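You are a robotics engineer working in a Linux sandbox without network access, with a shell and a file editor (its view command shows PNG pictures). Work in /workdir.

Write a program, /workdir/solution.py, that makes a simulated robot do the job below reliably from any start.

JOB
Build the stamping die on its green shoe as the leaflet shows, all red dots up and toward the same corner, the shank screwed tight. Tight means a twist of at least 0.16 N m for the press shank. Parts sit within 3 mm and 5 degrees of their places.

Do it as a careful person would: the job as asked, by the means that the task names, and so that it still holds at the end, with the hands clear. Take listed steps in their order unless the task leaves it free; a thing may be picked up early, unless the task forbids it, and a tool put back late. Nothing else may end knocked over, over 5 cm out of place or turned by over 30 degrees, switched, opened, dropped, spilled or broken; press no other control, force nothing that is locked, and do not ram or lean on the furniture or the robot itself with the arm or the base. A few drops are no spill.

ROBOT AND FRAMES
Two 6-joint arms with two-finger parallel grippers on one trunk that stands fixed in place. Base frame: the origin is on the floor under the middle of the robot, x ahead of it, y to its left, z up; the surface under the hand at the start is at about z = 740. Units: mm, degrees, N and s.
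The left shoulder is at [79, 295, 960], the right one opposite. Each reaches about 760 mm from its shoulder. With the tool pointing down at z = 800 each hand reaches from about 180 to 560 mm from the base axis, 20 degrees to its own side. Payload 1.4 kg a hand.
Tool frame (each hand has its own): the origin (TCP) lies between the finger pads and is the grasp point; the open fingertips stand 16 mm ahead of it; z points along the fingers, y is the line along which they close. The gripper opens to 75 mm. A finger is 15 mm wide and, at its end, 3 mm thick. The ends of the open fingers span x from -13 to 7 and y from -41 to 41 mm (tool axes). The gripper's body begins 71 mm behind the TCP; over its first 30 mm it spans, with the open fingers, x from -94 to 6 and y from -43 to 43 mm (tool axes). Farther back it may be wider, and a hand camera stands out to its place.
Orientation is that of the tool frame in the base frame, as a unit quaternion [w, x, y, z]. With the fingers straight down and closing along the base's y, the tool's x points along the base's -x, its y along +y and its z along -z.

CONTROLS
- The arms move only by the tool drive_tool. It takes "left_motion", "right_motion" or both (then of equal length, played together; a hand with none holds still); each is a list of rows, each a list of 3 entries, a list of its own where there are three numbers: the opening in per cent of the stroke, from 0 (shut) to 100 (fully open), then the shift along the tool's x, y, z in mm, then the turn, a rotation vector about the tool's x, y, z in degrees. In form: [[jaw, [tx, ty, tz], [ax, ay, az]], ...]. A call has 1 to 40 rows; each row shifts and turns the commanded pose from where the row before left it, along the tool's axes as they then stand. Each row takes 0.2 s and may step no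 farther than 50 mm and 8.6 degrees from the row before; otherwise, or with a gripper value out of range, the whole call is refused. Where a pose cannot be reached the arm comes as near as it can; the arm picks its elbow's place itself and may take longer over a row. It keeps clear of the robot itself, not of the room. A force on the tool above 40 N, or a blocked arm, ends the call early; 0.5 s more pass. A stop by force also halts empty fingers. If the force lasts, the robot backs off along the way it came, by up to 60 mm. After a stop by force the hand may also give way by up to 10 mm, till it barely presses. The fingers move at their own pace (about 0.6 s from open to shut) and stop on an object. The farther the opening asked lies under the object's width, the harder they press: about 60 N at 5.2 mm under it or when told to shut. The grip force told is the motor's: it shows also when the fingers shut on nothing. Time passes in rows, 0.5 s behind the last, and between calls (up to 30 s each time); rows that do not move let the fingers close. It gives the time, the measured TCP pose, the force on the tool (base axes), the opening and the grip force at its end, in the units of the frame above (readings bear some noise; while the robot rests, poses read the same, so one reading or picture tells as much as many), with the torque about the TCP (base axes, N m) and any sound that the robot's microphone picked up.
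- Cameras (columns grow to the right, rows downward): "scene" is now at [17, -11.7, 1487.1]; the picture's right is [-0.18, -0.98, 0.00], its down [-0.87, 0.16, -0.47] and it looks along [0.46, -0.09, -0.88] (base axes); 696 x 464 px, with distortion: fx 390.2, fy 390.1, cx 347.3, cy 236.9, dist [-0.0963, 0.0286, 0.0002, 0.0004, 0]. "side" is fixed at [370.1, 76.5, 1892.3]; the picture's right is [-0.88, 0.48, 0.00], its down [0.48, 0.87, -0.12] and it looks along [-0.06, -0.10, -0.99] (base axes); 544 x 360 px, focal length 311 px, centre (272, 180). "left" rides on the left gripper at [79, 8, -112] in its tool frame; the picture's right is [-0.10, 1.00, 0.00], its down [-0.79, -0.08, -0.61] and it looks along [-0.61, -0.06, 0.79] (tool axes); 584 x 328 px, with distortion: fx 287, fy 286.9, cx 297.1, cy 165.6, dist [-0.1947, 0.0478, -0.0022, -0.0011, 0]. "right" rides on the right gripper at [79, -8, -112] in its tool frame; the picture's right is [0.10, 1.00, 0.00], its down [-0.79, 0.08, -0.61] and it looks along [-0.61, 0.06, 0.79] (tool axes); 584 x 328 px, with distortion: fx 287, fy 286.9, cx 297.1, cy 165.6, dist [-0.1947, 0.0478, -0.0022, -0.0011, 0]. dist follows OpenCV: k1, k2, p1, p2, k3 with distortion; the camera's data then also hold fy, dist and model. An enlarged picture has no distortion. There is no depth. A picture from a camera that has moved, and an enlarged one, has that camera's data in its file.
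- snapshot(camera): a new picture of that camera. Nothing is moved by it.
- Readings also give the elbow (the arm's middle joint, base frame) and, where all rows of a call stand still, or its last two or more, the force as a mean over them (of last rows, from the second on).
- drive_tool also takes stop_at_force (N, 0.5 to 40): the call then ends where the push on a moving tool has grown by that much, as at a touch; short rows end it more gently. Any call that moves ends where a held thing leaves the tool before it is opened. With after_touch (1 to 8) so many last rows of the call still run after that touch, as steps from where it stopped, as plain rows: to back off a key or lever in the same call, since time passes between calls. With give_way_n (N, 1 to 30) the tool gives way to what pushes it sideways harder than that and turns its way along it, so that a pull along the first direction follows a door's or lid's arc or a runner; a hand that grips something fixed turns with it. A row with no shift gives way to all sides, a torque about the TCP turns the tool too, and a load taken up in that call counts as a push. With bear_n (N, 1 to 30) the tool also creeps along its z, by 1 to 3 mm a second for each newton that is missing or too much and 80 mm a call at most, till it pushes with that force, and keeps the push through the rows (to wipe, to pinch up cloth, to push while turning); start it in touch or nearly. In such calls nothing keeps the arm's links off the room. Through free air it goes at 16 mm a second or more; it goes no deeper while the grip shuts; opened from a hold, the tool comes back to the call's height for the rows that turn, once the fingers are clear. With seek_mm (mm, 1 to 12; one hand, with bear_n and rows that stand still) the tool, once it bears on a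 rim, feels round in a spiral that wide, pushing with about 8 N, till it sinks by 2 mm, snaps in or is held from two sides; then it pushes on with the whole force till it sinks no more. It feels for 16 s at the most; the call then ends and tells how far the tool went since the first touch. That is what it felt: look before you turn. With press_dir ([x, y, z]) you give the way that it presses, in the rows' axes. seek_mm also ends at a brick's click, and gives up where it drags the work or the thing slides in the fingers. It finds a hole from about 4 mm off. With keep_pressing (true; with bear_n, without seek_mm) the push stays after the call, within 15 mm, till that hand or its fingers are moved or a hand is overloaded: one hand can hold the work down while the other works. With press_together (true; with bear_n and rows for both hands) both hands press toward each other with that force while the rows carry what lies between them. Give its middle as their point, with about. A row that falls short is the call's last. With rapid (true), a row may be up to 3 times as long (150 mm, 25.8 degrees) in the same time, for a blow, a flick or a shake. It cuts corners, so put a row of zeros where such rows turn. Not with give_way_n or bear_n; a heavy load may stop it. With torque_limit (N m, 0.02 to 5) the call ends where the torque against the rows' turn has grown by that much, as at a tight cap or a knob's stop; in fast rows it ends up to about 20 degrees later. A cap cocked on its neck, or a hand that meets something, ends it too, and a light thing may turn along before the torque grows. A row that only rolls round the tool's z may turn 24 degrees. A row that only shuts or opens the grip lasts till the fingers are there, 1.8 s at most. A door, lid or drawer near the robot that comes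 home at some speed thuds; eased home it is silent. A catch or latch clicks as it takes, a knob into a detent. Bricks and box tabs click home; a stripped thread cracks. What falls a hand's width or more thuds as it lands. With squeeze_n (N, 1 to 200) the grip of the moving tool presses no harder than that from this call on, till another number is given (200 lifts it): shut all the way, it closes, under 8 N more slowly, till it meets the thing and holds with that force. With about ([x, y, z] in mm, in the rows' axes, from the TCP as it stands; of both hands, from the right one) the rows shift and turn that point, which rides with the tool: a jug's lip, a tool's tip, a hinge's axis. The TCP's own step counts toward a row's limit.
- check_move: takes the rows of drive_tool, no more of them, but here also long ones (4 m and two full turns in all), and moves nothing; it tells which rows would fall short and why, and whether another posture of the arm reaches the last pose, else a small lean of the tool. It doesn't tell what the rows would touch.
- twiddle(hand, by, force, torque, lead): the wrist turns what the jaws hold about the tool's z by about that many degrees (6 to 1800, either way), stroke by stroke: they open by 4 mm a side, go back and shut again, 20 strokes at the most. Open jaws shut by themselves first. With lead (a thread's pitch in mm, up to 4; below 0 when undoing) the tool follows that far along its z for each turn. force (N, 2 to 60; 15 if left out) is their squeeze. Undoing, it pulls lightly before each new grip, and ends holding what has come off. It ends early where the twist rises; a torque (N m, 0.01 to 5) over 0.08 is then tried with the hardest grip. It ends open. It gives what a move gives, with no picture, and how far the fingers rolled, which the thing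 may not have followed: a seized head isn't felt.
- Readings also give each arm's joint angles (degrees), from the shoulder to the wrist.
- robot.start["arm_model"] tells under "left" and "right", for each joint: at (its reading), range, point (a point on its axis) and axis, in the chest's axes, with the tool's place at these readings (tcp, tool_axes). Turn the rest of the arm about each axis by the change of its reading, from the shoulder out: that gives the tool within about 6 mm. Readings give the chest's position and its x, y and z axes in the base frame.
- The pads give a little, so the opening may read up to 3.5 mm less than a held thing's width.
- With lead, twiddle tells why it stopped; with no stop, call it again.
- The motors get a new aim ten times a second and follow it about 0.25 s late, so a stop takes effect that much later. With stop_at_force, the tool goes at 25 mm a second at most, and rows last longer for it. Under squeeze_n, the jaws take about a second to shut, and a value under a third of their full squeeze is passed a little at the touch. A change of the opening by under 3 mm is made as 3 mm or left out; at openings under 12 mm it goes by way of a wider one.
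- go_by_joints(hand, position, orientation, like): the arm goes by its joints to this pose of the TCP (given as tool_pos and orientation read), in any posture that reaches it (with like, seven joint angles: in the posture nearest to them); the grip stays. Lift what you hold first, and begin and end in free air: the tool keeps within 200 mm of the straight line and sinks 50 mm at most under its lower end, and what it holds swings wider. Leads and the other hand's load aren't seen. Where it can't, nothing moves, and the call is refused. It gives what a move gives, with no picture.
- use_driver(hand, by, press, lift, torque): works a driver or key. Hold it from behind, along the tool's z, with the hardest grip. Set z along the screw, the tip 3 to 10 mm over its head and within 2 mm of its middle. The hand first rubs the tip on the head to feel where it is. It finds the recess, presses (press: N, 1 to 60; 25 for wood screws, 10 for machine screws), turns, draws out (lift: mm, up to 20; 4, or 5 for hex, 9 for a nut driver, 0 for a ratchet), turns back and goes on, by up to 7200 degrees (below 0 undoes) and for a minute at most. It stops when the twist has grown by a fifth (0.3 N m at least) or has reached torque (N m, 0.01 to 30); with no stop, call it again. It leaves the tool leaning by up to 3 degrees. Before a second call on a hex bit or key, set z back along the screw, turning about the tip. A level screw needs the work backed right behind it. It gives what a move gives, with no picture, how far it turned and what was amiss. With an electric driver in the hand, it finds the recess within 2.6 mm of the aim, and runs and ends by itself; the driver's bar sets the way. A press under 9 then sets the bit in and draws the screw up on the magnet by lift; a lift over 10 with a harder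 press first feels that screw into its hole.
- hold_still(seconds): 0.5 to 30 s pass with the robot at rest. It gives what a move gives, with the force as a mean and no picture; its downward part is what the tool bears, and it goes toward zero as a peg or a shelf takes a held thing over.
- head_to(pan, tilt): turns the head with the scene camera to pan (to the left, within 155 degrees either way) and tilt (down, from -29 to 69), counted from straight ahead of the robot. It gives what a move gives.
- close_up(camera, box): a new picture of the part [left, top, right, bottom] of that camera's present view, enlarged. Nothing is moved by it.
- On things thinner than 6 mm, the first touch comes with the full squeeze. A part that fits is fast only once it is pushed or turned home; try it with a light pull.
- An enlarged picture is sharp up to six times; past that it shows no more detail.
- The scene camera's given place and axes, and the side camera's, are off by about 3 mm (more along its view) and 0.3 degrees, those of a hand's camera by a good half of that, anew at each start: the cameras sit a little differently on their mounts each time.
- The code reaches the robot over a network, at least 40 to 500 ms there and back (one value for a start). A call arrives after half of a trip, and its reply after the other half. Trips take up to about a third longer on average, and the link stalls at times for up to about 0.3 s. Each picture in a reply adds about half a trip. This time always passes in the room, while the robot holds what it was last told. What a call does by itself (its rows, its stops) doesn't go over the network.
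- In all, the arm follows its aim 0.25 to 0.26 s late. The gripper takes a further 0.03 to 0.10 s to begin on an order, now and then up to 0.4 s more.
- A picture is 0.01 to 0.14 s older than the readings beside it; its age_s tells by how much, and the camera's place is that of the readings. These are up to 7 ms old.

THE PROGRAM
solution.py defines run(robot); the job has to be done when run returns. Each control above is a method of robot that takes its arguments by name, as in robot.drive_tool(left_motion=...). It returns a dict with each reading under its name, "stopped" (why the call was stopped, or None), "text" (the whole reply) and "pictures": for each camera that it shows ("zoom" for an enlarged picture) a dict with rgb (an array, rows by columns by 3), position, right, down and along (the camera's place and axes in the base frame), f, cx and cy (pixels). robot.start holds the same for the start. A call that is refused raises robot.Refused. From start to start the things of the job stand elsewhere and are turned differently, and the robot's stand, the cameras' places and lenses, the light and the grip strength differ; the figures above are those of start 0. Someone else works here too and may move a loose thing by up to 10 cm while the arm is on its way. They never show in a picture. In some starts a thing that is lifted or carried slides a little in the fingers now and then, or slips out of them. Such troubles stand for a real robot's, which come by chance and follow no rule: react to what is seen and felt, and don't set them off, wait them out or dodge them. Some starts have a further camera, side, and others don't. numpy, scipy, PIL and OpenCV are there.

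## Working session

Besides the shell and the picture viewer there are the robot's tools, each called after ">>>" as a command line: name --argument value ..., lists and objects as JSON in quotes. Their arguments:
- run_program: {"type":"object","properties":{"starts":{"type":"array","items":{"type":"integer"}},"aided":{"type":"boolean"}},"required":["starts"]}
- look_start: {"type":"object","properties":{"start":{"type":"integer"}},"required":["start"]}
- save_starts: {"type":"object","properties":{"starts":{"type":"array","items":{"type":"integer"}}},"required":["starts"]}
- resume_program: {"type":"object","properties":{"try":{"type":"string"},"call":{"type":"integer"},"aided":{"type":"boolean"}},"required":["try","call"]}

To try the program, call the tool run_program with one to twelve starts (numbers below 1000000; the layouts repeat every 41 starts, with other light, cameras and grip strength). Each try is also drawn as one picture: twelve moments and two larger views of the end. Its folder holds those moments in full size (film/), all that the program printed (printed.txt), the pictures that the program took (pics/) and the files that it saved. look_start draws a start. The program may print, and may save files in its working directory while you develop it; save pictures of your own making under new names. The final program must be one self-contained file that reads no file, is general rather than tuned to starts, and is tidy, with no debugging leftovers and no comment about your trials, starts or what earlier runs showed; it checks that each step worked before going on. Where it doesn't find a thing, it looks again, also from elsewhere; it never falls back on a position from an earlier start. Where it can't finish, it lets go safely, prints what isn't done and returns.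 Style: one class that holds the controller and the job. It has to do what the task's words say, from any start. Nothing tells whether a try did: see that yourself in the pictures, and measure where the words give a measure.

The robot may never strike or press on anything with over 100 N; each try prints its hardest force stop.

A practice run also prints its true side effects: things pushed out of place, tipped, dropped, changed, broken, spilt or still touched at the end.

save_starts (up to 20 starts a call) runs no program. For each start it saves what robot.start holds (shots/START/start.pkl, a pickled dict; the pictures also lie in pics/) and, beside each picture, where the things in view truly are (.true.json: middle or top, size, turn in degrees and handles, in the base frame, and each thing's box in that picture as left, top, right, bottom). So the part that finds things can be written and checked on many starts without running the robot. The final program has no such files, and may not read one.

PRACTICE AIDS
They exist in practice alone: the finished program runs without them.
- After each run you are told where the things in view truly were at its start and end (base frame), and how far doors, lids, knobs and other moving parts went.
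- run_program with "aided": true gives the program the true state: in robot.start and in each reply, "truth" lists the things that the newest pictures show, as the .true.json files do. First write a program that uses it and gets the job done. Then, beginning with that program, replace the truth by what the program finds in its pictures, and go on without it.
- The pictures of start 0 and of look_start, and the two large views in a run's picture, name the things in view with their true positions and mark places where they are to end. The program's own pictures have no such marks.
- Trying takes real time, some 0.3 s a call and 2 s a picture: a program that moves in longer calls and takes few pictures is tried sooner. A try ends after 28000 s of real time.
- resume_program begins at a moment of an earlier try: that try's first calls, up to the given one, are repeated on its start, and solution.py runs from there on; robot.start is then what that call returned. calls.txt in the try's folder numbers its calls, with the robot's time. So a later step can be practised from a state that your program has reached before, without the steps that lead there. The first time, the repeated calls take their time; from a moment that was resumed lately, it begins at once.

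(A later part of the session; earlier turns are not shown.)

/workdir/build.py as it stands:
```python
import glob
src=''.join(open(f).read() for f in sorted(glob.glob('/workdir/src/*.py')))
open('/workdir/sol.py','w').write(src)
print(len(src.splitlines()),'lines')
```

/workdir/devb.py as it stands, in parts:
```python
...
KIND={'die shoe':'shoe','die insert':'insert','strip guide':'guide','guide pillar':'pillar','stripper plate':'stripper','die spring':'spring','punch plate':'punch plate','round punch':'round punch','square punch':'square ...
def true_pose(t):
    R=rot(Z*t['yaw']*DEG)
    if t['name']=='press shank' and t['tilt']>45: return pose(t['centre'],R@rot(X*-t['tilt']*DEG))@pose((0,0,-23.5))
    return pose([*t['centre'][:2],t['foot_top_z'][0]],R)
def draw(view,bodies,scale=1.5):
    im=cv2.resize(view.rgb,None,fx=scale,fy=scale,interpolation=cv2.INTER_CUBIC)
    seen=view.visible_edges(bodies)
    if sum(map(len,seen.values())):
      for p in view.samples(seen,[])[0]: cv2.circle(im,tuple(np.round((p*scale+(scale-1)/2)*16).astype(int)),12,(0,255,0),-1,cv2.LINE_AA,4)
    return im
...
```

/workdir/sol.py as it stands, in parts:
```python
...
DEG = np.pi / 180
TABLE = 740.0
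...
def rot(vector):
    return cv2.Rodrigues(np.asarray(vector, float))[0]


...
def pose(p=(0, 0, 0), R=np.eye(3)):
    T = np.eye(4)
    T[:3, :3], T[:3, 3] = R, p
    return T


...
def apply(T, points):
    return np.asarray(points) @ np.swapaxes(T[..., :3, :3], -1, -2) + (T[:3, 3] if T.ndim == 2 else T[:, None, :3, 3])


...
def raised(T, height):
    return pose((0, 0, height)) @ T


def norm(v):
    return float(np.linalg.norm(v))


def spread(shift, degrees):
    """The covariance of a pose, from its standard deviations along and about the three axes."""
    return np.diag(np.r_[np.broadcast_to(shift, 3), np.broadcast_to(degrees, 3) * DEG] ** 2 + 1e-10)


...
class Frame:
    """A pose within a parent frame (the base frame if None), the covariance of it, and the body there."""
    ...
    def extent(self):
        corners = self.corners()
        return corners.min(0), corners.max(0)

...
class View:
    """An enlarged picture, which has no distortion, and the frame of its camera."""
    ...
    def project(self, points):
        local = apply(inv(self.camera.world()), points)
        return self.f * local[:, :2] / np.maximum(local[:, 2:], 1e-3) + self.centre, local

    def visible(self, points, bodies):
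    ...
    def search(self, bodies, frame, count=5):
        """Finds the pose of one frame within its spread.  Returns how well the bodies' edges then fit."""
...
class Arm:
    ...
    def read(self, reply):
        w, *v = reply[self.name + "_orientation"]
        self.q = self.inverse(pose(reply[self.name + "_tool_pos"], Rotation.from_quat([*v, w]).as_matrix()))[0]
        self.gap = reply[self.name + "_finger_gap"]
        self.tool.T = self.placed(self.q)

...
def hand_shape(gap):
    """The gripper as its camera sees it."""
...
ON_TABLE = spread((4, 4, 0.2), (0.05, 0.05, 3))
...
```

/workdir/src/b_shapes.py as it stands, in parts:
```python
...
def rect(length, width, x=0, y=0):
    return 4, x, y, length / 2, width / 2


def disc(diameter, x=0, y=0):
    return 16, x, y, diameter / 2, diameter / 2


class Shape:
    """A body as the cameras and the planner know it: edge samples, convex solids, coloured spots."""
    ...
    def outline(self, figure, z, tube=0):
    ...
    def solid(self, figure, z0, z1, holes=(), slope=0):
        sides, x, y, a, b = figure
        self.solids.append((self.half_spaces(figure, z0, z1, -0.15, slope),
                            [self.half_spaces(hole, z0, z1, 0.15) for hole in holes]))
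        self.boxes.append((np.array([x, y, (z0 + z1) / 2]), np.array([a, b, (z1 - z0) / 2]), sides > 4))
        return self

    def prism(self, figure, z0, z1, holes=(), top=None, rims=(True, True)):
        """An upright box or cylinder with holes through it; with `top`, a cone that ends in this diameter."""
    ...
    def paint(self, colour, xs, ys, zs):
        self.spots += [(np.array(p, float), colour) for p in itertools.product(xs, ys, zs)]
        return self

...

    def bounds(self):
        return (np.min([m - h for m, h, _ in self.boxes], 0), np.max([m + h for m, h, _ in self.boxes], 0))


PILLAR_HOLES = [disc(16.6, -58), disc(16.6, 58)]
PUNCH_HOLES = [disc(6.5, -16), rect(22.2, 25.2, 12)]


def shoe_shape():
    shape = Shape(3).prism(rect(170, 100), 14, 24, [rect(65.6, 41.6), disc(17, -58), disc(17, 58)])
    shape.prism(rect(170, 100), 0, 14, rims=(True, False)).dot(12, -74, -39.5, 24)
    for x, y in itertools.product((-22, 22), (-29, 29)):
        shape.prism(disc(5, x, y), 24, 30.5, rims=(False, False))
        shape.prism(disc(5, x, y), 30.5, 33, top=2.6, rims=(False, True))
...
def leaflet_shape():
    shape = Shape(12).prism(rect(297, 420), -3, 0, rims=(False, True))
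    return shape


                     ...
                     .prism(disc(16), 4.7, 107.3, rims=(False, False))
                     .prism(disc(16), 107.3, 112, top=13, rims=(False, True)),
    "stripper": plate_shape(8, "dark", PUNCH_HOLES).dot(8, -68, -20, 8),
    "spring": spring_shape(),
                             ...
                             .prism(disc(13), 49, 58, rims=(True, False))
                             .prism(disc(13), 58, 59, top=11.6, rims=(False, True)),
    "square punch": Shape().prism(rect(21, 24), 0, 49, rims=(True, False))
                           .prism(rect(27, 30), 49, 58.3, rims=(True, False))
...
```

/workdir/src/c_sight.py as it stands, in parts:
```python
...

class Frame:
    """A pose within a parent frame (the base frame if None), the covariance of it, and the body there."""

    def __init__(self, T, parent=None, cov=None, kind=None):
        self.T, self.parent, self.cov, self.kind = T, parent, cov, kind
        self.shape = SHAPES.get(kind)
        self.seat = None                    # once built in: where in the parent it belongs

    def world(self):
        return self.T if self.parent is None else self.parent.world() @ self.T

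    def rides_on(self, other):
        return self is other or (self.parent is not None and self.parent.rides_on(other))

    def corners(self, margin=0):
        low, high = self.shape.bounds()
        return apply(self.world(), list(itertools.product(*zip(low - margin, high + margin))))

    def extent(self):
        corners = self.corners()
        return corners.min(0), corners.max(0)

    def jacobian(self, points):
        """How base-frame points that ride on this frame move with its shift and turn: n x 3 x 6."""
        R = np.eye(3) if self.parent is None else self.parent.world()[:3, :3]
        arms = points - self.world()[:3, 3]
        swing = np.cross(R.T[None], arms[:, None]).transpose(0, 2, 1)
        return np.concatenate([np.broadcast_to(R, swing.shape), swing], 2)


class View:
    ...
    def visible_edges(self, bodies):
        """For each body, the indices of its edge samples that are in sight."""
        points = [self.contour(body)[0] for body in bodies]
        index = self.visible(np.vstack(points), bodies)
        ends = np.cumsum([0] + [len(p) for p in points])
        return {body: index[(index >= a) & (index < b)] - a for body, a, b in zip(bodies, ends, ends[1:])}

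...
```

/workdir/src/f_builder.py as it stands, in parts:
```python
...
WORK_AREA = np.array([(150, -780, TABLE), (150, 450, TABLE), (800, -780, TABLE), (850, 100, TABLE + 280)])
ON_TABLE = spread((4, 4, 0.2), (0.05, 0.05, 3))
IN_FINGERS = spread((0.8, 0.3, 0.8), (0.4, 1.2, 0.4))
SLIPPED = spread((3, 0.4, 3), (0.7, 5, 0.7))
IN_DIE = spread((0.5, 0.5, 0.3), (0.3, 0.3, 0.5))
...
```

>>> run_program --starts '[47,85,137,175,213,262,289,346]' --aided true

```text
start 47: the program ran to its end; ended at 38 s after 24 calls; force stops 0; side effects: none; picture: runs/016_start47/film.png
truly, at the start (base frame, mm): die shoe middle [429.0, -268.0, 756.0], turned 171.0 degrees; die insert middle [265.0, -420.0, 750.0], turned -165.0 degrees; guide pillar middle [425.0, -482.0, 802.0], turned -92.0 degrees; strip guide middle [282.0, -186.0, 747.0], turned 176.0 degrees; die spring middle [257.0, -244.0, 756.0], turned 101.0 degrees; guide pillar middle [424.0, -532.0, 802.0], turned -92.0 degrees; strip guide middle [194.0, -46.0, 747.0], turned 70.0 degrees; die spring middle [560.0, -559.0, 756.0], turned -74.0 degrees; stripper plate middle [266.0, 57.0, 744.0], turned -92.0 degrees; punch plate middle [405.0, 158.0, 746.0], turned -131.0 degrees; round punch middle [423.0, -582.0, 775.0], turned -92.0 degrees; square punch middle [217.0, -527.0, 769.0], turned 153.0 degrees; top plate middle [481.0, -82.0, 749.0], turned 65.0 degrees; press shank middle [424.0, -397.0, 753.0], turned 40.0 degrees; shank rest middle [330.0, -590.0, 745.0], turned -90.0 degrees; tool block middle [423.0, -557.0, 755.0], turned -92.0 degrees
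truly, at the end (base frame, mm): die shoe middle [429.0, -268.0, 756.0], turned 171.0 degrees; die insert middle [265.0, -420.0, 750.0], turned -165.0 degrees; guide pillar middle [425.0, -482.0, 802.0], turned -92.0 degrees; strip guide middle [282.0, -186.0, 747.0], turned 176.0 degrees; die spring middle [257.0, -244.0, 756.0], turned 101.0 degrees; guide pillar middle [424.0, -532.0, 802.0], turned -92.0 degrees; strip guide middle [194.0, -46.0, 747.0], turned 70.0 degrees; die spring middle [560.0, -559.0, 756.0], turned -74.0 degrees; stripper plate middle [266.0, 57.0, 744.0], turned -92.0 degrees; punch plate middle [405.0, 158.0, 746.0], turned -131.0 degrees; round punch middle [423.0, -582.0, 775.0], turned -92.0 degrees; square punch middle [217.0, -527.0, 769.0], turned 153.0 degrees; top plate middle [481.0, -82.0, 749.0], turned 65.0 degrees; press shank middle [424.0, -397.0, 753.0], turned 40.0 degrees; shank rest middle [330.0, -590.0, 745.0], turned -90.0 degrees; tool block middle [423.0, -557.0, 755.0], turned -92.0 degrees

start 85: the program ran to its end; ended at 46 s after 24 calls; force stops 0; side effects: none; picture: runs/016_start85/film.png
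truly, at the start (base frame, mm): die shoe middle [434.0, -140.0, 756.0], turned 100.0 degrees; die insert middle [365.0, -388.0, 750.0], turned 96.0 degrees; guide pillar middle [443.0, -451.0, 802.0], turned -92.0 degrees; strip guide middle [494.0, -292.0, 747.0], turned 128.0 degrees; die spring middle [386.0, -312.0, 756.0], turned -150.0 degrees; guide pillar middle [441.0, -501.0, 802.0], turned -92.0 degrees; strip guide middle [254.0, -204.0, 747.0], turned -46.0 degrees; die spring middle [627.0, -519.0, 756.0], turned -80.0 degrees; stripper plate middle [269.0, -49.0, 744.0], turned 104.0 degrees; punch plate middle [360.0, 58.0, 746.0], turned -91.0 degrees; round punch middle [440.0, -551.0, 775.0], turned -92.0 degrees; square punch middle [310.0, -327.0, 769.0], turned -100.0 degrees; top plate middle [461.0, 105.0, 749.0], turned 112.0 degrees; press shank middle [374.0, -670.0, 753.0], turned 53.0 degrees; tool block middle [441.0, -526.0, 755.0], turned -92.0 degrees; shank rest middle [330.0, -590.0, 745.0], turned -90.0 degrees
truly, at the end (base frame, mm): die shoe middle [434.0, -140.0, 756.0], turned 100.0 degrees; die insert middle [365.0, -388.0, 750.0], turned 96.0 degrees; guide pillar middle [443.0, -451.0, 802.0], turned -92.0 degrees; strip guide middle [494.0, -292.0, 747.0], turned 128.0 degrees; die spring middle [386.0, -312.0, 756.0], turned -150.0 degrees; guide pillar middle [441.0, -501.0, 802.0], turned -92.0 degrees; strip guide middle [254.0, -204.0, 747.0], turned -46.0 degrees; die spring middle [627.0, -519.0, 756.0], turned -80.0 degrees; stripper plate middle [269.0, -49.0, 744.0], turned 104.0 degrees; punch plate middle [360.0, 58.0, 746.0], turned -91.0 degrees; round punch middle [440.0, -551.0, 775.0], turned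 -92.0 degrees; square punch middle [310.0, -327.0, 769.0], turned -100.0 degrees; top plate middle [461.0, 105.0, 749.0], turned 112.0 degrees; press shank middle [374.0, -670.0, 753.0], turned 53.0 degrees; shank rest middle [330.0, -590.0, 745.0], turned -90.0 degrees; tool block middle [441.0, -526.0, 755.0], turned -92.0 degrees

start 137: the program ran to its end; ended at 40 s after 24 calls; force stops 0; side effects: none; picture: runs/016_start137/film.png
truly, at the start (base frame, mm): die shoe middle [264.0, -346.0, 756.0], turned -12.0 degrees; die insert middle [334.0, -187.0, 750.0], turned -162.0 degrees; guide pillar middle [430.0, -414.0, 802.0], turned -93.0 degrees; strip guide middle [461.0, -176.0, 747.0], turned -15.0 degrees; die spring middle [549.0, -496.0, 756.0], turned -13.0 degrees; guide pillar middle [428.0, -464.0, 802.0], turned -93.0 degrees; strip guide middle [214.0, -15.0, 747.0], turned -168.0 degrees; die spring middle [288.0, -572.0, 756.0], turned 43.0 degrees; stripper plate middle [297.0, -75.0, 744.0], turned 0.0 degrees; punch plate middle [225.0, 161.0, 746.0], turned -110.0 degrees; round punch middle [425.0, -514.0, 775.0], turned -93.0 degrees; square punch middle [624.0, -547.0, 769.0], turned -161.0 degrees; top plate middle [597.0, 137.0, 749.0], turned -49.0 degrees; press shank middle [199.0, -497.0, 753.0], turned 130.0 degrees; shank rest middle [330.0, -490.0, 745.0], turned -90.0 degrees; tool block middle [427.0, -489.0, 755.0], turned -93.0 degrees
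truly, at the end (base frame, mm): die shoe middle [264.0, -346.0, 756.0], turned -12.0 degrees; die insert middle [334.0, -187.0, 750.0], turned -162.0 degrees; guide pillar middle [430.0, -414.0, 802.0], turned -93.0 degrees; strip guide middle [461.0, -176.0, 747.0], turned -15.0 degrees; die spring middle [549.0, -496.0, 756.0], turned -13.0 degrees; guide pillar middle [428.0, -464.0, 802.0], turned -93.0 degrees; strip guide middle [214.0, -15.0, 747.0], turned -168.0 degrees; die spring middle [288.0, -572.0, 756.0], turned 43.0 degrees; stripper plate middle [297.0, -75.0, 744.0], turned 0.0 degrees; punch plate middle [225.0, 161.0, 746.0], turned -110.0 degrees; round punch middle [425.0, -514.0, 775.0], turned -93.0 degrees; square punch middle [624.0, -547.0, 769.0], turned -161.0 degrees; top plate middle [597.0, 137.0, 749.0], turned -49.0 degrees; press shank middle [199.0, -497.0, 753.0], turned 130.0 degrees; shank rest middle [330.0, -490.0, 745.0], turned -90.0 degrees; tool block middle [427.0, -489.0, 755.0], turned -93.0 degrees

start 175: the program ran to its end; ended at 42 s after 24 calls; force stops 0; side effects: none; picture: runs/016_start175/film.png
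truly, at the start (base frame, mm): die shoe middle [467.0, -161.0, 756.0], turned -176.0 degrees; die insert middle [481.0, -26.0, 750.0], turned -100.0 degrees; guide pillar middle [555.0, -460.0, 802.0], turned -85.0 degrees; strip guide middle [605.0, -98.0, 747.0], turned 128.0 degrees; die spring middle [553.0, -289.0, 756.0], turned -102.0 degrees; guide pillar middle [560.0, -509.0, 802.0], turned -85.0 degrees; strip guide middle [467.0, -363.0, 747.0], turned -39.0 degrees; die spring middle [420.0, -289.0, 756.0], turned -64.0 degrees; stripper plate middle [387.0, 159.0, 744.0], turned -125.0 degrees; punch plate middle [502.0, 117.0, 746.0], turned -89.0 degrees; round punch middle [564.0, -559.0, 775.0], turned -85.0 degrees; square punch middle [474.0, -465.0, 769.0], turned -75.0 degrees; top plate middle [610.0, 56.0, 749.0], turned 70.0 degrees; press shank middle [667.0, -538.0, 753.0], turned -83.0 degrees; shank rest middle [480.0, -540.0, 745.0], turned -90.0 degrees; tool block middle [562.0, -534.0, 755.0], turned -85.0 degrees
truly, at the end (base frame, mm): die shoe middle [467.0, -161.0, 756.0], turned -176.0 degrees; die insert middle [481.0, -26.0, 750.0], turned -100.0 degrees; guide pillar middle [555.0, -460.0, 802.0], turned -85.0 degrees; strip guide middle [605.0, -98.0, 747.0], turned 128.0 degrees; die spring middle [553.0, -289.0, 756.0], turned -102.0 degrees; guide pillar middle [560.0, -509.0, 802.0], turned -85.0 degrees; strip guide middle [467.0, -363.0, 747.0], turned -39.0 degrees; die spring middle [420.0, -289.0, 756.0], turned -64.0 degrees; stripper plate middle [387.0, 159.0, 744.0], turned -125.0 degrees; punch plate middle [502.0, 117.0, 746.0], turned -89.0 degrees; round punch middle [564.0, -559.0, 775.0], turned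 -85.0 degrees; square punch middle [474.0, -465.0, 769.0], turned -75.0 degrees; top plate middle [610.0, 56.0, 749.0], turned 70.0 degrees; press shank middle [667.0, -538.0, 753.0], turned -83.0 degrees

start 213: the program ran to its end; ended at 39 s after 24 calls; force stops 0; side effects: none; picture: runs/016_start213/film.png
truly, at the start (base frame, mm): die shoe middle [428.0, -135.0, 756.0], turned -42.0 degrees; die insert middle [239.0, -4.0, 750.0], turned 60.0 degrees; guide pillar middle [460.0, -371.0, 802.0], turned -89.0 degrees; strip guide middle [259.0, -165.0, 747.0], turned -88.0 degrees; die spring middle [342.0, -260.0, 756.0], turned -86.0 degrees; guide pillar middle [461.0, -421.0, 802.0], turned -89.0 degrees; strip guide middle [267.0, -255.0, 747.0], turned -89.0 degrees; die spring middle [393.0, -420.0, 756.0], turned 154.0 degrees; stripper plate middle [288.0, 133.0, 744.0], turned 139.0 degrees; punch plate middle [410.0, 150.0, 746.0], turned -90.0 degrees; round punch middle [462.0, -471.0, 775.0], turned -89.0 degrees; square punch middle [547.0, -455.0, 769.0], turned 1.0 degrees; top plate middle [539.0, 184.0, 749.0], turned -70.0 degrees; press shank middle [579.0, -225.0, 753.0], turned 129.0 degrees; tool block middle [461.0, -446.0, 755.0], turned -89.0 degrees; shank rest middle [380.0, -490.0, 745.0], turned -90.0 degrees
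truly, at the end (base frame, mm): die shoe middle [428.0, -135.0, 756.0], turned -42.0 degrees; die insert middle [239.0, -4.0, 750.0], turned 60.0 degrees; guide pillar middle [460.0, -371.0, 802.0], turned -89.0 degrees; strip guide middle [259.0, -165.0, 747.0], turned -88.0 degrees; die spring middle [342.0, -260.0, 756.0], turned -86.0 degrees; guide pillar middle [461.0, -421.0, 802.0], turned -89.0 degrees; strip guide middle [267.0, -255.0, 747.0], turned -89.0 degrees; die spring middle [393.0, -420.0, 756.0], turned 154.0 degrees; stripper plate middle [288.0, 133.0, 744.0], turned 139.0 degrees; punch plate middle [410.0, 150.0, 746.0], turned -90.0 degrees; round punch middle [462.0, -471.0, 775.0], turned -89.0 degrees; square punch middle [547.0, -455.0, 769.0], turned 1.0 degrees; top plate middle [539.0, 184.0, 749.0], turned -70.0 degrees; press shank middle [579.0, -225.0, 753.0], turned 129.0 degrees; shank rest middle [380.0, -490.0, 745.0], turned -90.0 degrees; tool block middle [461.0, -446.0, 755.0], turned -89.0 degrees

start 262: the program ran to its end; ended at 37 s after 24 calls; force stops 0; side effects: none; picture: runs/016_start262/film.png
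truly, at the start (base frame, mm): die shoe middle [537.0, -174.0, 756.0], turned -87.0 degrees; die insert middle [374.0, -107.0, 750.0], turned -175.0 degrees; guide pillar middle [495.0, -331.0, 802.0], turned -89.0 degrees; strip guide middle [495.0, 0.0, 747.0], turned -132.0 degrees; die spring middle [389.0, -299.0, 756.0], turned 21.0 degrees; guide pillar middle [496.0, -381.0, 802.0], turned -89.0 degrees; strip guide middle [297.0, -76.0, 747.0], turned -118.0 degrees; die spring middle [596.0, -345.0, 756.0], turned 104.0 degrees; stripper plate middle [340.0, 56.0, 744.0], turned -103.0 degrees; punch plate middle [386.0, 233.0, 746.0], turned 55.0 degrees; round punch middle [497.0, -431.0, 775.0], turned -89.0 degrees; square punch middle [453.0, -334.0, 769.0], turned -172.0 degrees; top plate middle [533.0, 182.0, 749.0], turned -101.0 degrees; press shank middle [679.0, -327.0, 753.0], turned 15.0 degrees; tool block middle [497.0, -406.0, 755.0], turned -89.0 degrees; shank rest middle [430.0, -440.0, 745.0], turned -90.0 degrees
truly, at the end (base frame, mm): die shoe middle [537.0, -174.0, 756.0], turned -87.0 degrees; die insert middle [374.0, -107.0, 750.0], turned -175.0 degrees; guide pillar middle [495.0, -331.0, 802.0], turned -89.0 degrees; strip guide middle [495.0, 0.0, 747.0], turned -132.0 degrees; die spring middle [389.0, -299.0, 756.0], turned 21.0 degrees; guide pillar middle [496.0, -381.0, 802.0], turned -89.0 degrees; strip guide middle [297.0, -76.0, 747.0], turned -118.0 degrees; die spring middle [596.0, -345.0, 756.0], turned 104.0 degrees; stripper plate middle [340.0, 56.0, 744.0], turned -103.0 degrees; punch plate middle [386.0, 233.0, 746.0], turned 55.0 degrees; round punch middle [497.0, -431.0, 775.0], turned -89.0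 degrees; square punch middle [453.0, -334.0, 769.0], turned -172.0 degrees; top plate middle [533.0, 182.0, 749.0], turned -101.0 degrees; press shank middle [679.0, -327.0, 753.0], turned 15.0 degrees; shank rest middle [430.0, -440.0, 745.0], turned -90.0 degrees

start 289: the program ran to its end; ended at 43 s after 24 calls; force stops 0; side effects: none; picture: runs/016_start289/film.png
truly, at the start (base frame, mm): die shoe middle [283.0, -262.0, 756.0], turned -3.0 degrees; die insert middle [455.0, 19.0, 750.0], turned 57.0 degrees; guide pillar middle [406.0, -393.0, 802.0], turned -88.0 degrees; strip guide middle [456.0, -170.0, 747.0], turned -47.0 degrees; die spring middle [420.0, -252.0, 756.0], turned 98.0 degrees; guide pillar middle [408.0, -443.0, 802.0], turned -88.0 degrees; strip guide middle [489.0, -255.0, 747.0], turned -153.0 degrees; die spring middle [273.0, -590.0, 756.0], turned 138.0 degrees; stripper plate middle [226.0, 124.0, 744.0], turned -86.0 degrees; punch plate middle [348.0, 217.0, 746.0], turned -79.0 degrees; round punch middle [410.0, -493.0, 775.0], turned -88.0 degrees; square punch middle [541.0, -627.0, 769.0], turned -87.0 degrees; top plate middle [305.0, -91.0, 749.0], turned 29.0 degrees; press shank middle [578.0, -454.0, 753.0], turned 38.0 degrees; shank rest middle [330.0, -540.0, 745.0], turned -90.0 degrees; tool block middle [409.0, -468.0, 755.0], turned -88.0 degrees
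truly, at the end (base frame, mm): die shoe middle [283.0, -262.0, 756.0], turned -3.0 degrees; die insert middle [455.0, 19.0, 750.0], turned 57.0 degrees; guide pillar middle [406.0, -393.0, 802.0], turned -88.0 degrees; strip guide middle [456.0, -170.0, 747.0], turned -47.0 degrees; die spring middle [420.0, -252.0, 756.0], turned 98.0 degrees; guide pillar middle [408.0, -443.0, 802.0], turned -88.0 degrees; strip guide middle [489.0, -255.0, 747.0], turned -153.0 degrees; die spring middle [273.0, -590.0, 756.0], turned 138.0 degrees; stripper plate middle [226.0, 124.0, 744.0], turned -86.0 degrees; punch plate middle [348.0, 217.0, 746.0], turned -79.0 degrees; round punch middle [410.0, -493.0, 775.0], turned -88.0 degrees; square punch middle [541.0, -627.0, 769.0], turned -87.0 degrees; top plate middle [305.0, -91.0, 749.0], turned 29.0 degrees; press shank middle [578.0, -454.0, 753.0], turned 38.0 degrees; shank rest middle [330.0, -540.0, 745.0], turned -90.0 degrees; tool block middle [409.0, -468.0, 755.0], turned -88.0 degrees

start 346: the program ran to its end; ended at 37 s after 24 calls; force stops 0; side effects: none; picture: runs/016_start346/film.png
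truly, at the start (base frame, mm): die shoe middle [397.0, -183.0, 756.0], turned 16.0 degrees; die insert middle [491.0, 164.0, 750.0], turned 136.0 degrees; guide pillar middle [459.0, -438.0, 802.0], turned -82.0 degrees; strip guide middle [262.0, -328.0, 747.0], turned 142.0 degrees; die spring middle [548.0, -286.0, 756.0], turned -155.0 degrees; guide pillar middle [466.0, -488.0, 802.0], turned -82.0 degrees; strip guide middle [397.0, -339.0, 747.0], turned 77.0 degrees; die spring middle [304.0, -464.0, 756.0], turned 2.0 degrees; stripper plate middle [308.0, 26.0, 744.0], turned -102.0 degrees; punch plate middle [450.0, -9.0, 746.0], turned -93.0 degrees; round punch middle [473.0, -537.0, 775.0], turned -82.0 degrees; square punch middle [591.0, -392.0, 769.0], turned 4.0 degrees; top plate middle [553.0, -76.0, 749.0], turned 80.0 degrees; press shank middle [336.0, -383.0, 753.0], turned 47.0 degrees; shank rest middle [380.0, -540.0, 745.0], turned -90.0 degrees; tool block middle [470.0, -512.0, 755.0], turned -82.0 degrees
truly, at the end (base frame, mm): die shoe middle [397.0, -183.0, 756.0], turned 16.0 degrees; die insert middle [491.0, 164.0, 750.0], turned 136.0 degrees; guide pillar middle [459.0, -438.0, 802.0], turned -82.0 degrees; strip guide middle [262.0, -328.0, 747.0], turned 142.0 degrees; die spring middle [548.0, -286.0, 756.0], turned -155.0 degrees; guide pillar middle [466.0, -488.0, 802.0], turned -82.0 degrees; strip guide middle [397.0, -339.0, 747.0], turned 77.0 degrees; die spring middle [304.0, -464.0, 756.0], turned 2.0 degrees; stripper plate middle [308.0, 26.0, 744.0], turned -102.0 degrees; punch plate middle [450.0, -9.0, 746.0], turned -93.0 degrees; round punch middle [473.0, -537.0, 775.0], turned -82.0 degrees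; square punch middle [591.0, -392.0, 769.0], turned 4.0 degrees; top plate middle [553.0, -76.0, 749.0], turned 80.0 degrees; press shank middle [336.0, -383.0, 753.0], turned 47.0 degrees; shank rest middle [380.0, -540.0, 745.0], turned -90.0 degrees
```

```bash
cd /workdir && cat > sv.py <<'E'
from devb import *
import glob
RUNS=sorted(glob.glob('runs/01[56]_start*/survey.pkl'))
def load(f):
    d=pickle.load(open(f,'rb')); rgb,T=d['scene']
    c=(1050,700) if rgb.shape[1]==2100 else (950,750)
    seen={(t['name'],tuple(t['centre'])):t for t in d['truth']}
    mount=Frame(np.eye(4),kind='mount')
    v=View(dict(rgb=rgb,f=1000,cx=c[0],cy=c[1]),Frame(T),[mount])
    hands=[]
    for p,pic,C,Tl,gap in d['hand']:
        fi=Frame(Tl); fi.shape=hand_shape(gap)
        hands.append(View(pic,Frame(C),[mount,fi]))
    return v,hands,list(seen.values())
E
cat > q3.py <<'E'
from sv import *
from collections import defaultdict
S=defaultdict(list)
for f in RUNS:
    v,hands,truth=load(f)
    if f==RUNS[0]: print([t for t in truth if t['name']=='leaflet'])
    logs=np.log(v.image+4)
    def at(P,bodies):
        i=v.visible(P,bodies); px=v.project(P[i])[0].round().astype(int); return logs[px[:,1],px[:,0]],i
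    G=np.array([(x,y,TABLE) for x in range(230,600,15) for y in range(-550,200,15)])
    tab=at(G,[])[0]; ref=np.median(tab,0)
    def feat(l): d=l-ref; return np.c_[d.mean(1),d[:,0]-d[:,1],d[:,1]-d[:,2]]
    S['table'].append(np.percentile(feat(tab),[20,50,90],axis=0).T.ravel()); print(f[5:18],np.exp(ref).round(),end=' ')
    for t in truth:
        k=KIND[t['name']]
        if k in('leaflet','shank','pillar','round punch'): continue
        b=Frame(true_pose(t),cov=ON_TABLE,kind=k); s=v.search([b],b); print(k[:3],round(s,2),end=' ')
        P=apply(b.T,np.array([p for p,c in b.shape.spots])); l,i=at(P,[b])
        for x,j in zip(feat(l),i): S[k,b.shape.spots[j][1]].append(x)
    print()
print(np.array(S.pop('table')))
for k,x in S.items(): print(k,np.percentile(np.array(x),[5,50,95],axis=0).T.ravel())
E
python3 q3.py
```

```text
[]
015_start54/s [209. 197. 182.] sho 0.82 ins 0.78 gui 0.92 spr 0.88 gui 0.93 spr 0.59 str 0.87 pun 0.72 squ 0.84 top 0.91 blo 0.83 res 0.94 
016_start137/ [175. 162. 143.] sho 0.78 ins 0.84 gui 0.89 spr 0.88 gui 0.87 spr 0.84 str 0.84 pun 0.64 squ 0.84 top 0.85 res 0.92 blo 0.81 
016_start175/ [179. 158. 136.] sho 0.81 ins 0.86 gui 0.71 spr 0.9 gui 0.93 spr 0.89 str 0.79 pun 0.82 squ 0.79 top 0.88 res 0.91 blo 0.85 
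016_start213/ [184. 164. 138.] sho 0.79 ins 0.81 gui 0.91 spr 0.86 gui 0.9 spr 0.87 str 0.88 pun 0.77 squ 0.81 top 0.92 blo 0.83 res 0.91 
016_start262/ [186. 173. 153.] sho 0.81 ins 0.83 gui 0.81 spr 0.89 gui 0.93 spr 0.88 str 0.88 pun 0.82 squ 0.78 top 0.89 blo 0.79 res 0.93 
016_start289/ [189. 171. 145.] sho 0.88 ins 0.85 gui 0.88 spr 0.89 gui 0.86 spr 0.83 str 0.86 pun 0.73 squ 0.8 top 0.91 res 0.92 blo 0.83 
016_start346/ [186. 165. 148.] sho 0.76 ins 0.8 gui 0.79 spr 0.9 gui 0.84 spr 0.88 str 0.85 pun 0.74 squ 0.77 top 0.89 res 0.9 blo 0.85 
016_start47/s [173. 163. 144.] sho 0.75 ins 0.85 gui 0.75 spr 0.87 gui 0.64 spr 0.87 str 0.86 pun 0.74 squ 0.86 top 0.87 res 0.89 blo 0.84 
016_start85/s [168. 154. 130.] sho 0.8 ins 0.8 gui 0.88 spr 0.88 gui 0.89 spr 0.86 str 0.89 pun 0.85 squ 0.84 top 0.93 blo 0.83 res 0.91 
[[-0.17 -0.    0.13 -0.01 -0.    0.13 -0.    0.01  0.22]
 [-0.29  0.    0.13 -0.   -0.    0.01 -0.01  0.    0.02]
 [-0.42 -0.01  0.18 -0.02 -0.01  0.   -0.03  0.01  0.03]
 [-0.26 -0.    0.14 -0.01 -0.    0.02 -0.01  0.    0.06]
 [-0.32 -0.    0.13 -0.01 -0.    0.01 -0.01 -0.    0.05]
 [-0.29 -0.    0.1  -0.01 -0.01  0.02 -0.01  0.    0.06]
 [-0.23 -0.    0.13 -0.01 -0.    0.01  0.    0.01  0.05]
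 [-0.25 -0.    0.11 -0.01 -0.    0.01 -0.01  0.    0.02]
 [-0.24 -0.    0.13 -0.01 -0.    0.02 -0.01  0.    0.04]]
('shoe', 'red') [-0.99 -0.7  -0.59  0.66  1.16  1.2  -0.05  0.02  0.05]
('shoe', 'green') [-0.88 -0.76 -0.66 -0.41 -0.38 -0.35  0.05  0.06  0.07]
('shoe', 'grey') [-0.27 -0.16 -0.05 -0.04 -0.04 -0.03 -0.1  -0.09 -0.08]
('insert', 'red') [-0.83 -0.68 -0.55 -0.02  1.17  1.25 -0.13  0.01  0.05]
('insert', 'dark') [-1.07 -0.94 -0.66 -0.12 -0.11 -0.09 -0.21 -0.18 -0.16]
('guide', 'gold') [-0.72 -0.52 -0.27  0.13  0.2   0.23  0.31  0.79  0.84]
('spring', 'blue') [-0.81 -0.62 -0.34 -0.55 -0.42 -0.15 -0.78 -0.71 -0.41]
('stripper', 'dark') [-1.04 -0.85 -0.75 -0.12 -0.1  -0.09 -0.2  -0.18 -0.16]
('stripper', 'red') [-0.88 -0.69 -0.56  0.98  1.1   1.22 -0.04 -0.01  0.05]
('punch plate', 'grey') [-0.28 -0.18  0.06 -0.04 -0.04 -0.03 -0.11 -0.09 -0.07]
('punch plate', 'red') [-0.86 -0.71 -0.62  0.81  1.15  1.23 -0.07  0.02  0.04]
('square punch', 'gold') [-0.71 -0.55 -0.41  0.16  0.21  0.23  0.46  0.79  0.98]
('top plate', 'orange') [-1.07 -0.85 -0.66  0.58  0.61  0.63  1.    1.09  1.17]
('block', 'wood') [-0.44 -0.3  -0.14 -0.03  0.18  0.21 -0.07  0.27  0.3 ]
('rest', 'dark') [-1.22 -1.09 -0.91 -0.07 -0.05 -0.04 -0.15 -0.12 -0.1 ]
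```

```bash
cd /workdir && python3 - <<'E'
s=open('src/b_shapes.py').read()
s=s.replace('''    def bounds(self):
        return (np.min([m - h for m, h, _ in self.boxes], 0), np.max([m + h for m, h, _ in self.boxes], 0))
''','''    def bounds(self):
        return (np.min([m - h for m, h, _ in self.boxes], 0), np.max([m + h for m, h, _ in self.boxes], 0))

    def middle(self):
        return np.mean(self.bounds(), 0)

    def resting(self, tilt):
        """Its pose on the table, over the origin, when it is turned by this rotation vector in degrees."""
        T = pose(R=rot(np.multiply(tilt, DEG))) @ pose(-self.middle())
        tangents = self.edges[:, 3:6] @ T[:3, :3].T
        lowest = apply(T, self.edges[:, :3])[:, 2] - np.abs(self.edges[:, 6]) * np.hypot(*tangents.T[:2])
        return raised(T, TABLE - lowest.min())
''')
s=s.replace('''    shape = Shape(12).prism(rect(297, 420), -3, 0, rims=(False, True))
    return shape''','''    shape = Shape(10).outline(rect(297, 420), 0).solid(rect(297, 420), -4, 0)
    return shape.paint("paper", (-144, 144), (-180, -90, 0, 90, 180), (0,)).paint("paper", (120,), (-190, -120, -50), (0,))''')
s=s.replace('''                     .prism(disc(16), 107.3, 112, top=13, rims=(False, True)),''','''                     .prism(disc(16), 107.3, 112, top=13, rims=(False, True))
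                     .paint("grey", (-5.7, 5.7), (-5.7, 5.7), (30, 56, 82)),''')
s=s.replace('''                             .prism(disc(13), 58, 59, top=11.6, rims=(False, True)),''','''                             .prism(disc(13), 58, 59, top=11.6, rims=(False, True))
                             .paint("gold", (-2, 2), (-2, 2), (10, 25, 40)),''')
s+='''
# The ways in which a thing can rest on the table, the usual one first: rotation vectors in degrees.
UPRIGHT, UPSIDE_DOWN = 0 * X, 180 * X
WAYS = {
    "leaflet": [-63 * Y],
    "block": [UPRIGHT],
    "shoe": [UPRIGHT],
    "top plate": [UPRIGHT],
    "punch plate": [UPRIGHT, UPSIDE_DOWN],
    "stripper": [UPRIGHT, UPSIDE_DOWN],
    "insert": [UPRIGHT, UPSIDE_DOWN, 90 * X, -90 * X],
    "square punch": [UPRIGHT, 86.5 * X, 86.5 * Y, UPSIDE_DOWN],
    "guide": [UPRIGHT, 90 * X],
    "spring": [UPRIGHT, 90 * X],
    "rest": [UPRIGHT],
    "shank": [92.5 * X, UPSIDE_DOWN],
    "pillar": [90 * X, UPRIGHT],
    "round punch": [85.6 * X, UPSIDE_DOWN],
}
# Logarithms of brightness, red over green and green over blue, against the table's; and their spreads.
COLOURS = {
    "table": ((-0.1, 0, 0), (0.4, 0.035, 0.04)),
    "paper": ((0.15, -0.04, -0.08), (0.3, 0.04, 0.05)),
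    "grey": ((-0.2, -0.04, -0.1), (0.4, 0.04, 0.045)),
    "dark": ((-1.05, -0.08, -0.15), (0.4, 0.09, 0.1)),
    "wood": ((-0.3, 0.18, 0.27), (0.4, 0.08, 0.11)),
    "gold": ((-0.55, 0.21, 0.8), (0.5, 0.13, 0.35)),
    "orange": ((-0.85, 0.6, 1.1), (0.5, 0.2, 0.4)),
    "red": ((-0.7, 1.1, 0), (0.6, 0.5, 0.25)),
    "green": ((-0.8, -0.38, 0.06), (0.5, 0.16, 0.14)),
    "blue": ((-0.65, -0.42, -0.7), (0.6, 0.25, 0.3)),
}
'''
open('src/b_shapes.py','w').write(s)
s=open('src/c_sight.py').read()
s=s.replace('''class Frame:''','''GRID_STEP = 4
GRID = np.stack(np.meshgrid(np.arange(130, 860, GRID_STEP), np.arange(-800, 470, GRID_STEP), TABLE + 2), -1)[:, :, 0]


class Frame:''',1)
s+='''
    def tints(self, points):
        column, row = np.clip(self.project(points)[0].round(), 0, self.size - 1).astype(int).T
        return np.log(self.image[row, column] + 4) @ np.array([[1 / 3, 1, 0], [1 / 3, -1, 1], [1 / 3, 0, -1]])

    @functools.cached_property
    def table_tint(self):
        """The table's colour in this picture: that of the yellowish part of all that is in sight at its level."""
        points = GRID[::2, ::2].reshape(-1, 3)
        tints = self.tints(points[self.visible(points, [])])
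        tints = tints[tints[:, 0] > 3]
        if len(tints) < 10:
            return np.array([5.1, 0.08, 0.12])
        tint = tints[np.argsort(tints[:, 1] + tints[:, 2])[len(tints) * 7 // 10]]
        for _ in range(3):
            tint = np.median(tints[np.abs(tints - tint)[:, 1:].max(1) < 0.045], 0)
        return tint

    def likeness(self, points, colours):
        """How much the picture has these colours at these points."""
        means, spreads = np.moveaxis([COLOURS[colour] for colour in colours], 1, 0)
        return np.exp(-0.25 * (((self.tints(points) - self.table_tint - means) / spreads) ** 2).sum(1) ** 2)

    def agreement(self, bodies):
        """How well the picture has the bodies' colours, each colour counting alike."""
        points = np.vstack([apply(body.world(), [p for p, _ in body.shape.spots]) for body in bodies])
        index = self.visible(points, bodies)
        colours = np.array([colour for body in bodies for _, colour in body.shape.spots])[index]
        if not len(index):
            return 0.0
        alike = self.likeness(points[index], colours)
        return float(np.mean([alike[colours == colour].mean() for colour in set(colours)]))

    def seeds(self, bodies, size, count):
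        """The places on the table's level where a patch of the bodies' colours shows, with table round it."""
        points = GRID.reshape(-1, 3)
        index = self.visible(points, [])

        def share(colours, blur):
            values = np.zeros(len(points), np.float32)
            values[index] = np.max([self.likeness(points[index], [colour]) for colour in colours], 0)
            return cv2.GaussianBlur(values.reshape(GRID.shape[:2]), (0, 0), blur / GRID_STEP)

        patches = share({colour for body in bodies for _, colour in body.shape.spots}, size / 4)
        patches *= np.sqrt(share(["table"], size / 2 + 10))
        peaks = (patches > 0.07) & (patches == cv2.dilate(patches, np.ones((int(size / GRID_STEP) | 1,) * 2)))
        return GRID[peaks][np.argsort(-patches[peaks])[:count]]

    def locate(self, bodies, tilt, doubt):
        """Looks all over the table for the first body, resting so, with the others on it.  Puts it where it
        fits best and tells how well."""
        root, eye = bodies[0], self.camera.world()[:3, 3]
        way = root.shape.resting(tilt)
        middle = apply(way, root.shape.middle())
        sizes = np.sort(np.subtract(*root.shape.bounds()[::-1]))
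        is_round = all(box[2] for box in root.shape.boxes) and abs(way[2, 2]) > 0.9
        root.cov = spread((sizes[2] / 9 + 4, sizes[2] / 9 + 4, 0.1), (0.05, 0.05, 4))
        guesses = []
        for seed in self.seeds(bodies, np.sqrt(sizes[1] * sizes[2]), 5):
            place = seed + (eye - seed) * (middle[2] - seed[2]) / (eye[2] - seed[2])
            for yaw in np.arange(0, 1 if is_round else 360, 15) * DEG:
                root.T = pose(place * [1, 1, 0], rot(Z * yaw)) @ way
                seen = self.visible_edges(bodies)
                if sum(map(len, seen.values())) > 25:
                    score, root.T = self.guesses(seen, root, 1, 2500)[0][0]
                    guesses.append((score * (0.4 + self.agreement(bodies)), root.T))
        root.cov, fits = ON_TABLE + doubt, [(0.0, way)]
        for _, root.T in sorted(guesses, key=lambda guess: -guess[0])[:6]:
            fits.append((self.search(bodies, root, 2) * (0.5 + 0.5 * self.agreement(bodies)), root.T))
        score, T = max(fits, key=lambda fit: fit[0])
        place, R = apply(T, root.shape.middle()), T[:3, :3] @ way[:3, :3].T
        root.T = pose(place * [1, 1, 0], rot(Z * np.arctan2(R[1, 0] - R[0, 1], R[0, 0] + R[1, 1]))) @ way
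        return score
'''
s=s.replace("GRID_STEP = 4\n","ON_TABLE = spread((4, 4, 0.2), (0.05, 0.05, 3))\nGRID_STEP = 4\n",1)
open('src/c_sight.py','w').write(s)
s=open('src/f_builder.py').read()
s=s.replace("ON_TABLE = spread((4, 4, 0.2), (0.05, 0.05, 3))\n","")
open('src/f_builder.py','w').write(s)
E
python3 build.py; cat > q4.py <<'E'
from sv import *
def err(b,truth):
    c=apply(b.world(),b.shape.middle())
    ts=[t for t in truth if KIND[t['name']]==b.kind]
    if not ts: return str(c.round())
    t=min(ts,key=lambda t:norm(t['centre']-c)); y=np.arctan2(b.world()[1,0],b.world()[0,0])/DEG
    e=(y-t['yaw']+180)%360-180
    if b.kind in('guide','top plate','square punch'): e=(e+90)%180-90
    if b.kind in('spring','rest','shank','pillar','round punch'): e=0
    d=norm((t['centre']-c)[:2])
    return '' if d<8 and abs(e)<4 else f'!{d:.0f}mm,{e:.0f}d'
if __name__=='__main__':
  for f in RUNS[int(sys.argv[1]):int(sys.argv[2])]:
    v,hands,truth=load(f); t0=time.time(); things=[]
    print(f[5:17],end=' ')
    for k in ['leaflet','block','shoe','top plate','punch plate','stripper','insert','square punch','guide','guide','spring','spring','rest','shank']:
        b=Frame(np.eye(4),kind=k); bodies=[b]
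        if k=='block': bodies+=[Frame(pose((x,0,6)),b,kind=kk) for x,kk in((-75,'pillar'),(-25,'pillar'),(25,'round punch'))]
        s=v.locate(bodies,WAYS[k][0],0)
        print(k[:4],f'{s:.2f}'+err(b,truth),end=' ')
        if s>0.45: v.blockers+=bodies; things+=bodies
    print(f'{time.time()-t0:.0f}s',flush=True)
    cv2.imwrite('v/s_'+f[14:17].strip('/s')+'.jpg',draw(v,things,1)[...,::-1])
E
(python3 q4.py 0 5 > o1.txt 2>&1 &) ; python3 q4.py 5 9; sleep 25; cat o1.txt
```

```text
1334 lines
016_start289 leaf 0.61[ 648. -166.  871.] bloc 0.55 shoe 0.88 top  0.91 punc 0.73 stri 0.85 inse 0.85 squa 0.80 guid 0.86 guid 0.82 spri 0.86 spri 0.78 rest 0.90 shan 0.46 38s
016_start346 leaf 0.49[ 737. -184.  871.] bloc 0.58 shoe 0.77 top  0.89 punc 0.74 stri 0.85 inse 0.80 squa 0.77 guid 0.84 guid 0.71 spri 0.82 spri 0.81 rest 0.88 shan 0.56 36s
016_start47/ leaf 0.49[ 688. -280.  871.] bloc 0.56 shoe 0.74 top  0.87 punc 0.74 stri 0.85 inse 0.85 squa 0.85 guid 0.68 guid 0.51 spri 0.84 spri 0.84 rest 0.89 shan 0.51 32s
016_start85/ leaf 0.63[ 664. -255.  871.] bloc 0.55 shoe 0.80 top  0.93 punc 0.85 stri 0.88 inse 0.79 squa 0.81 guid 0.83 guid 0.82 spri 0.84 spri 0.78 rest 0.90 shan 0.64 32s
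015_start54/ leaf 0.67[652. -31. 871.] bloc 0.56 shoe 0.82 top  0.91 punc 0.68 stri 0.86 inse 0.53 squa 0.73 guid 0.93 guid 0.91 spri 0.88 spri 0.88 rest 0.94 shan 0.65!354mm,0d 37s
016_start137 leaf 0.51[ 646. -186.  871.] bloc 0.53 shoe 0.65 top  0.84!9mm,-0d punc 0.63 stri 0.83 inse 0.84 squa 0.83 guid 0.82 guid 0.79 spri 0.86 spri 0.80 rest 0.91 shan 0.57 35s
016_start175 leaf 0.26[658. -27. 871.] bloc 0.58 shoe 0.81 top  0.88 punc 0.82 stri 0.79 inse 0.86 squa 0.78 guid 0.81 guid 0.71 spri 0.88 spri 0.81 rest 0.90 shan 0.52 34s
016_start213 leaf 0.53[723. -90. 871.] bloc 0.55 shoe 0.79 top  0.92 punc 0.77 stri 0.87 inse 0.76 squa 0.83 guid 0.89 guid 0.87 spri 0.85 spri 0.83 rest 0.90 shan 0.56 32s
016_start262 leaf 0.59[797. -52. 871.] bloc 0.54 shoe 0.81 top  0.89 punc 0.82 stri 0.87 inse 0.82 squa 0.77 guid 0.92 guid 0.80 spri 0.88 spri 0.88 rest 0.92 shan 0.57 9s
```

```bash
cd /workdir && ls v/s_*; python3 - <<'E'
import cv2,numpy as np,json,glob
a=cv2.imread('/workdir/v/s_54.jpg')[40:950,500:1900]
cv2.imwrite('/workdir/v/a.png',a)
for n in (13,11,16,2):
    for f in glob.glob(f'/workdir/shots/{n}/pics/*scene.true.json'):
        d=json.load(open(f)); d=d if isinstance(d,list) else d['things']
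        print([{k:v for k,v in t.items() if k!='box'} for t in d if t['name']=='leaflet'])
E
```

```text
v/s_137.jpg
v/s_175.jpg
v/s_213.jpg
v/s_262.jpg
v/s_289.jpg
v/s_346.jpg
v/s_47.jpg
v/s_54.jpg
v/s_85.jpg
[]
[]
[]
[]
```

View /workdir/v/a.png

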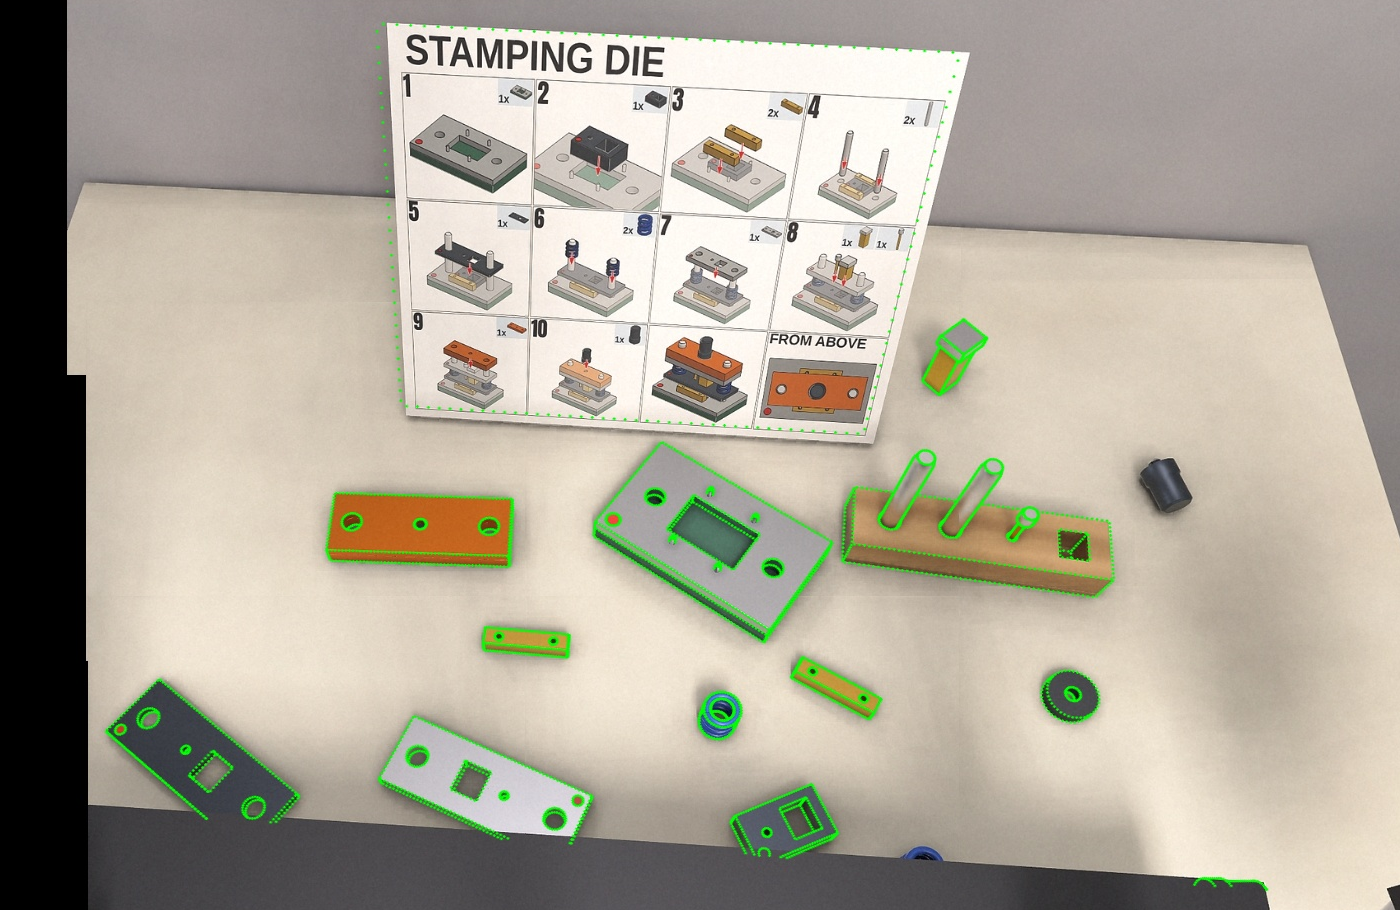

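```bash
cd /workdir && cat > q5.py <<'E'
from sv import *
ims=[]
for n in (1,4,6,13):
    L=pickle.load(open(f'runs/006_start{n}/log.pkl','rb'))
    for tag,cam,p,r in L:
        if 'press shank' in tag:
            im=p['rgb']; h,w=im.shape[:2]; c=im[h//2-80:h//2+80,w//2-80:w//2+80] if cam=='scene' else cv2.resize(im[:,w//2-h//2:w//2+h//2],(160,160))
            ims.append(cv2.resize((255*(c/255.)**0.6).astype(np.uint8),(320,320),interpolation=cv2.INTER_CUBIC))
p=pickle.load(open('runs/012_start10/look115.pkl','rb'))[1]['rgb'][100:270,195:365]
ims.append(cv2.resize((255*(p/255.)**0.6).astype(np.uint8),(320,320),interpolation=cv2.INTER_CUBIC))
ims=ims[-8:]; ims+=[ims[0]*0]*(-len(ims)%4)
cv2.imwrite('v/a.png',np.vstack([np.hstack(ims[i:i+4]) for i in range(0,len(ims),4)])[...,::-1])
for f in RUNS[:5]:
    v,hands,truth=load(f); b=Frame(np.eye(4),kind='leaflet'); v.locate([b],WAYS['leaflet'][0],0)
    b.cov=spread(8,1.5); s=v.search([b],b,8)
    print(s,b.T[:3,3],np.arccos(b.T[2,2])/DEG,b.T[2,1]/DEG,b.extent()[0],v.agreement([b]))
E
python3 q5.py
```

```text
0.9562112063995849 [658.75 -35.14 866.61] 59.93273727326711 0.20870563295754976 [ 583.58 -245.88  735.33] 0.9033689525640717
0.8797557508067256 [ 639.92 -194.29  873.44] 59.594316376859815 0.3090847307020429 [ 529.12 -415.5   742.21] 0.7254085122107949
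0.45983147332196694 [656.66 -25.89 879.58] 60.71839684114543 0.30246383701088014 [ 444.88 -105.59  746.99] 0.5731615223698038
0.7306338082324074 [723.96 -89.91 879.07] 61.7609986987583 -0.10708807119406237 [ 632.14 -306.22  745.96] 0.6839221817809457
0.8807617038429854 [782.19 -55.23 880.38] 62.083714142344235 -0.2566348397056798 [ 705.42 -268.11  746.35] 0.8002812415020908
```

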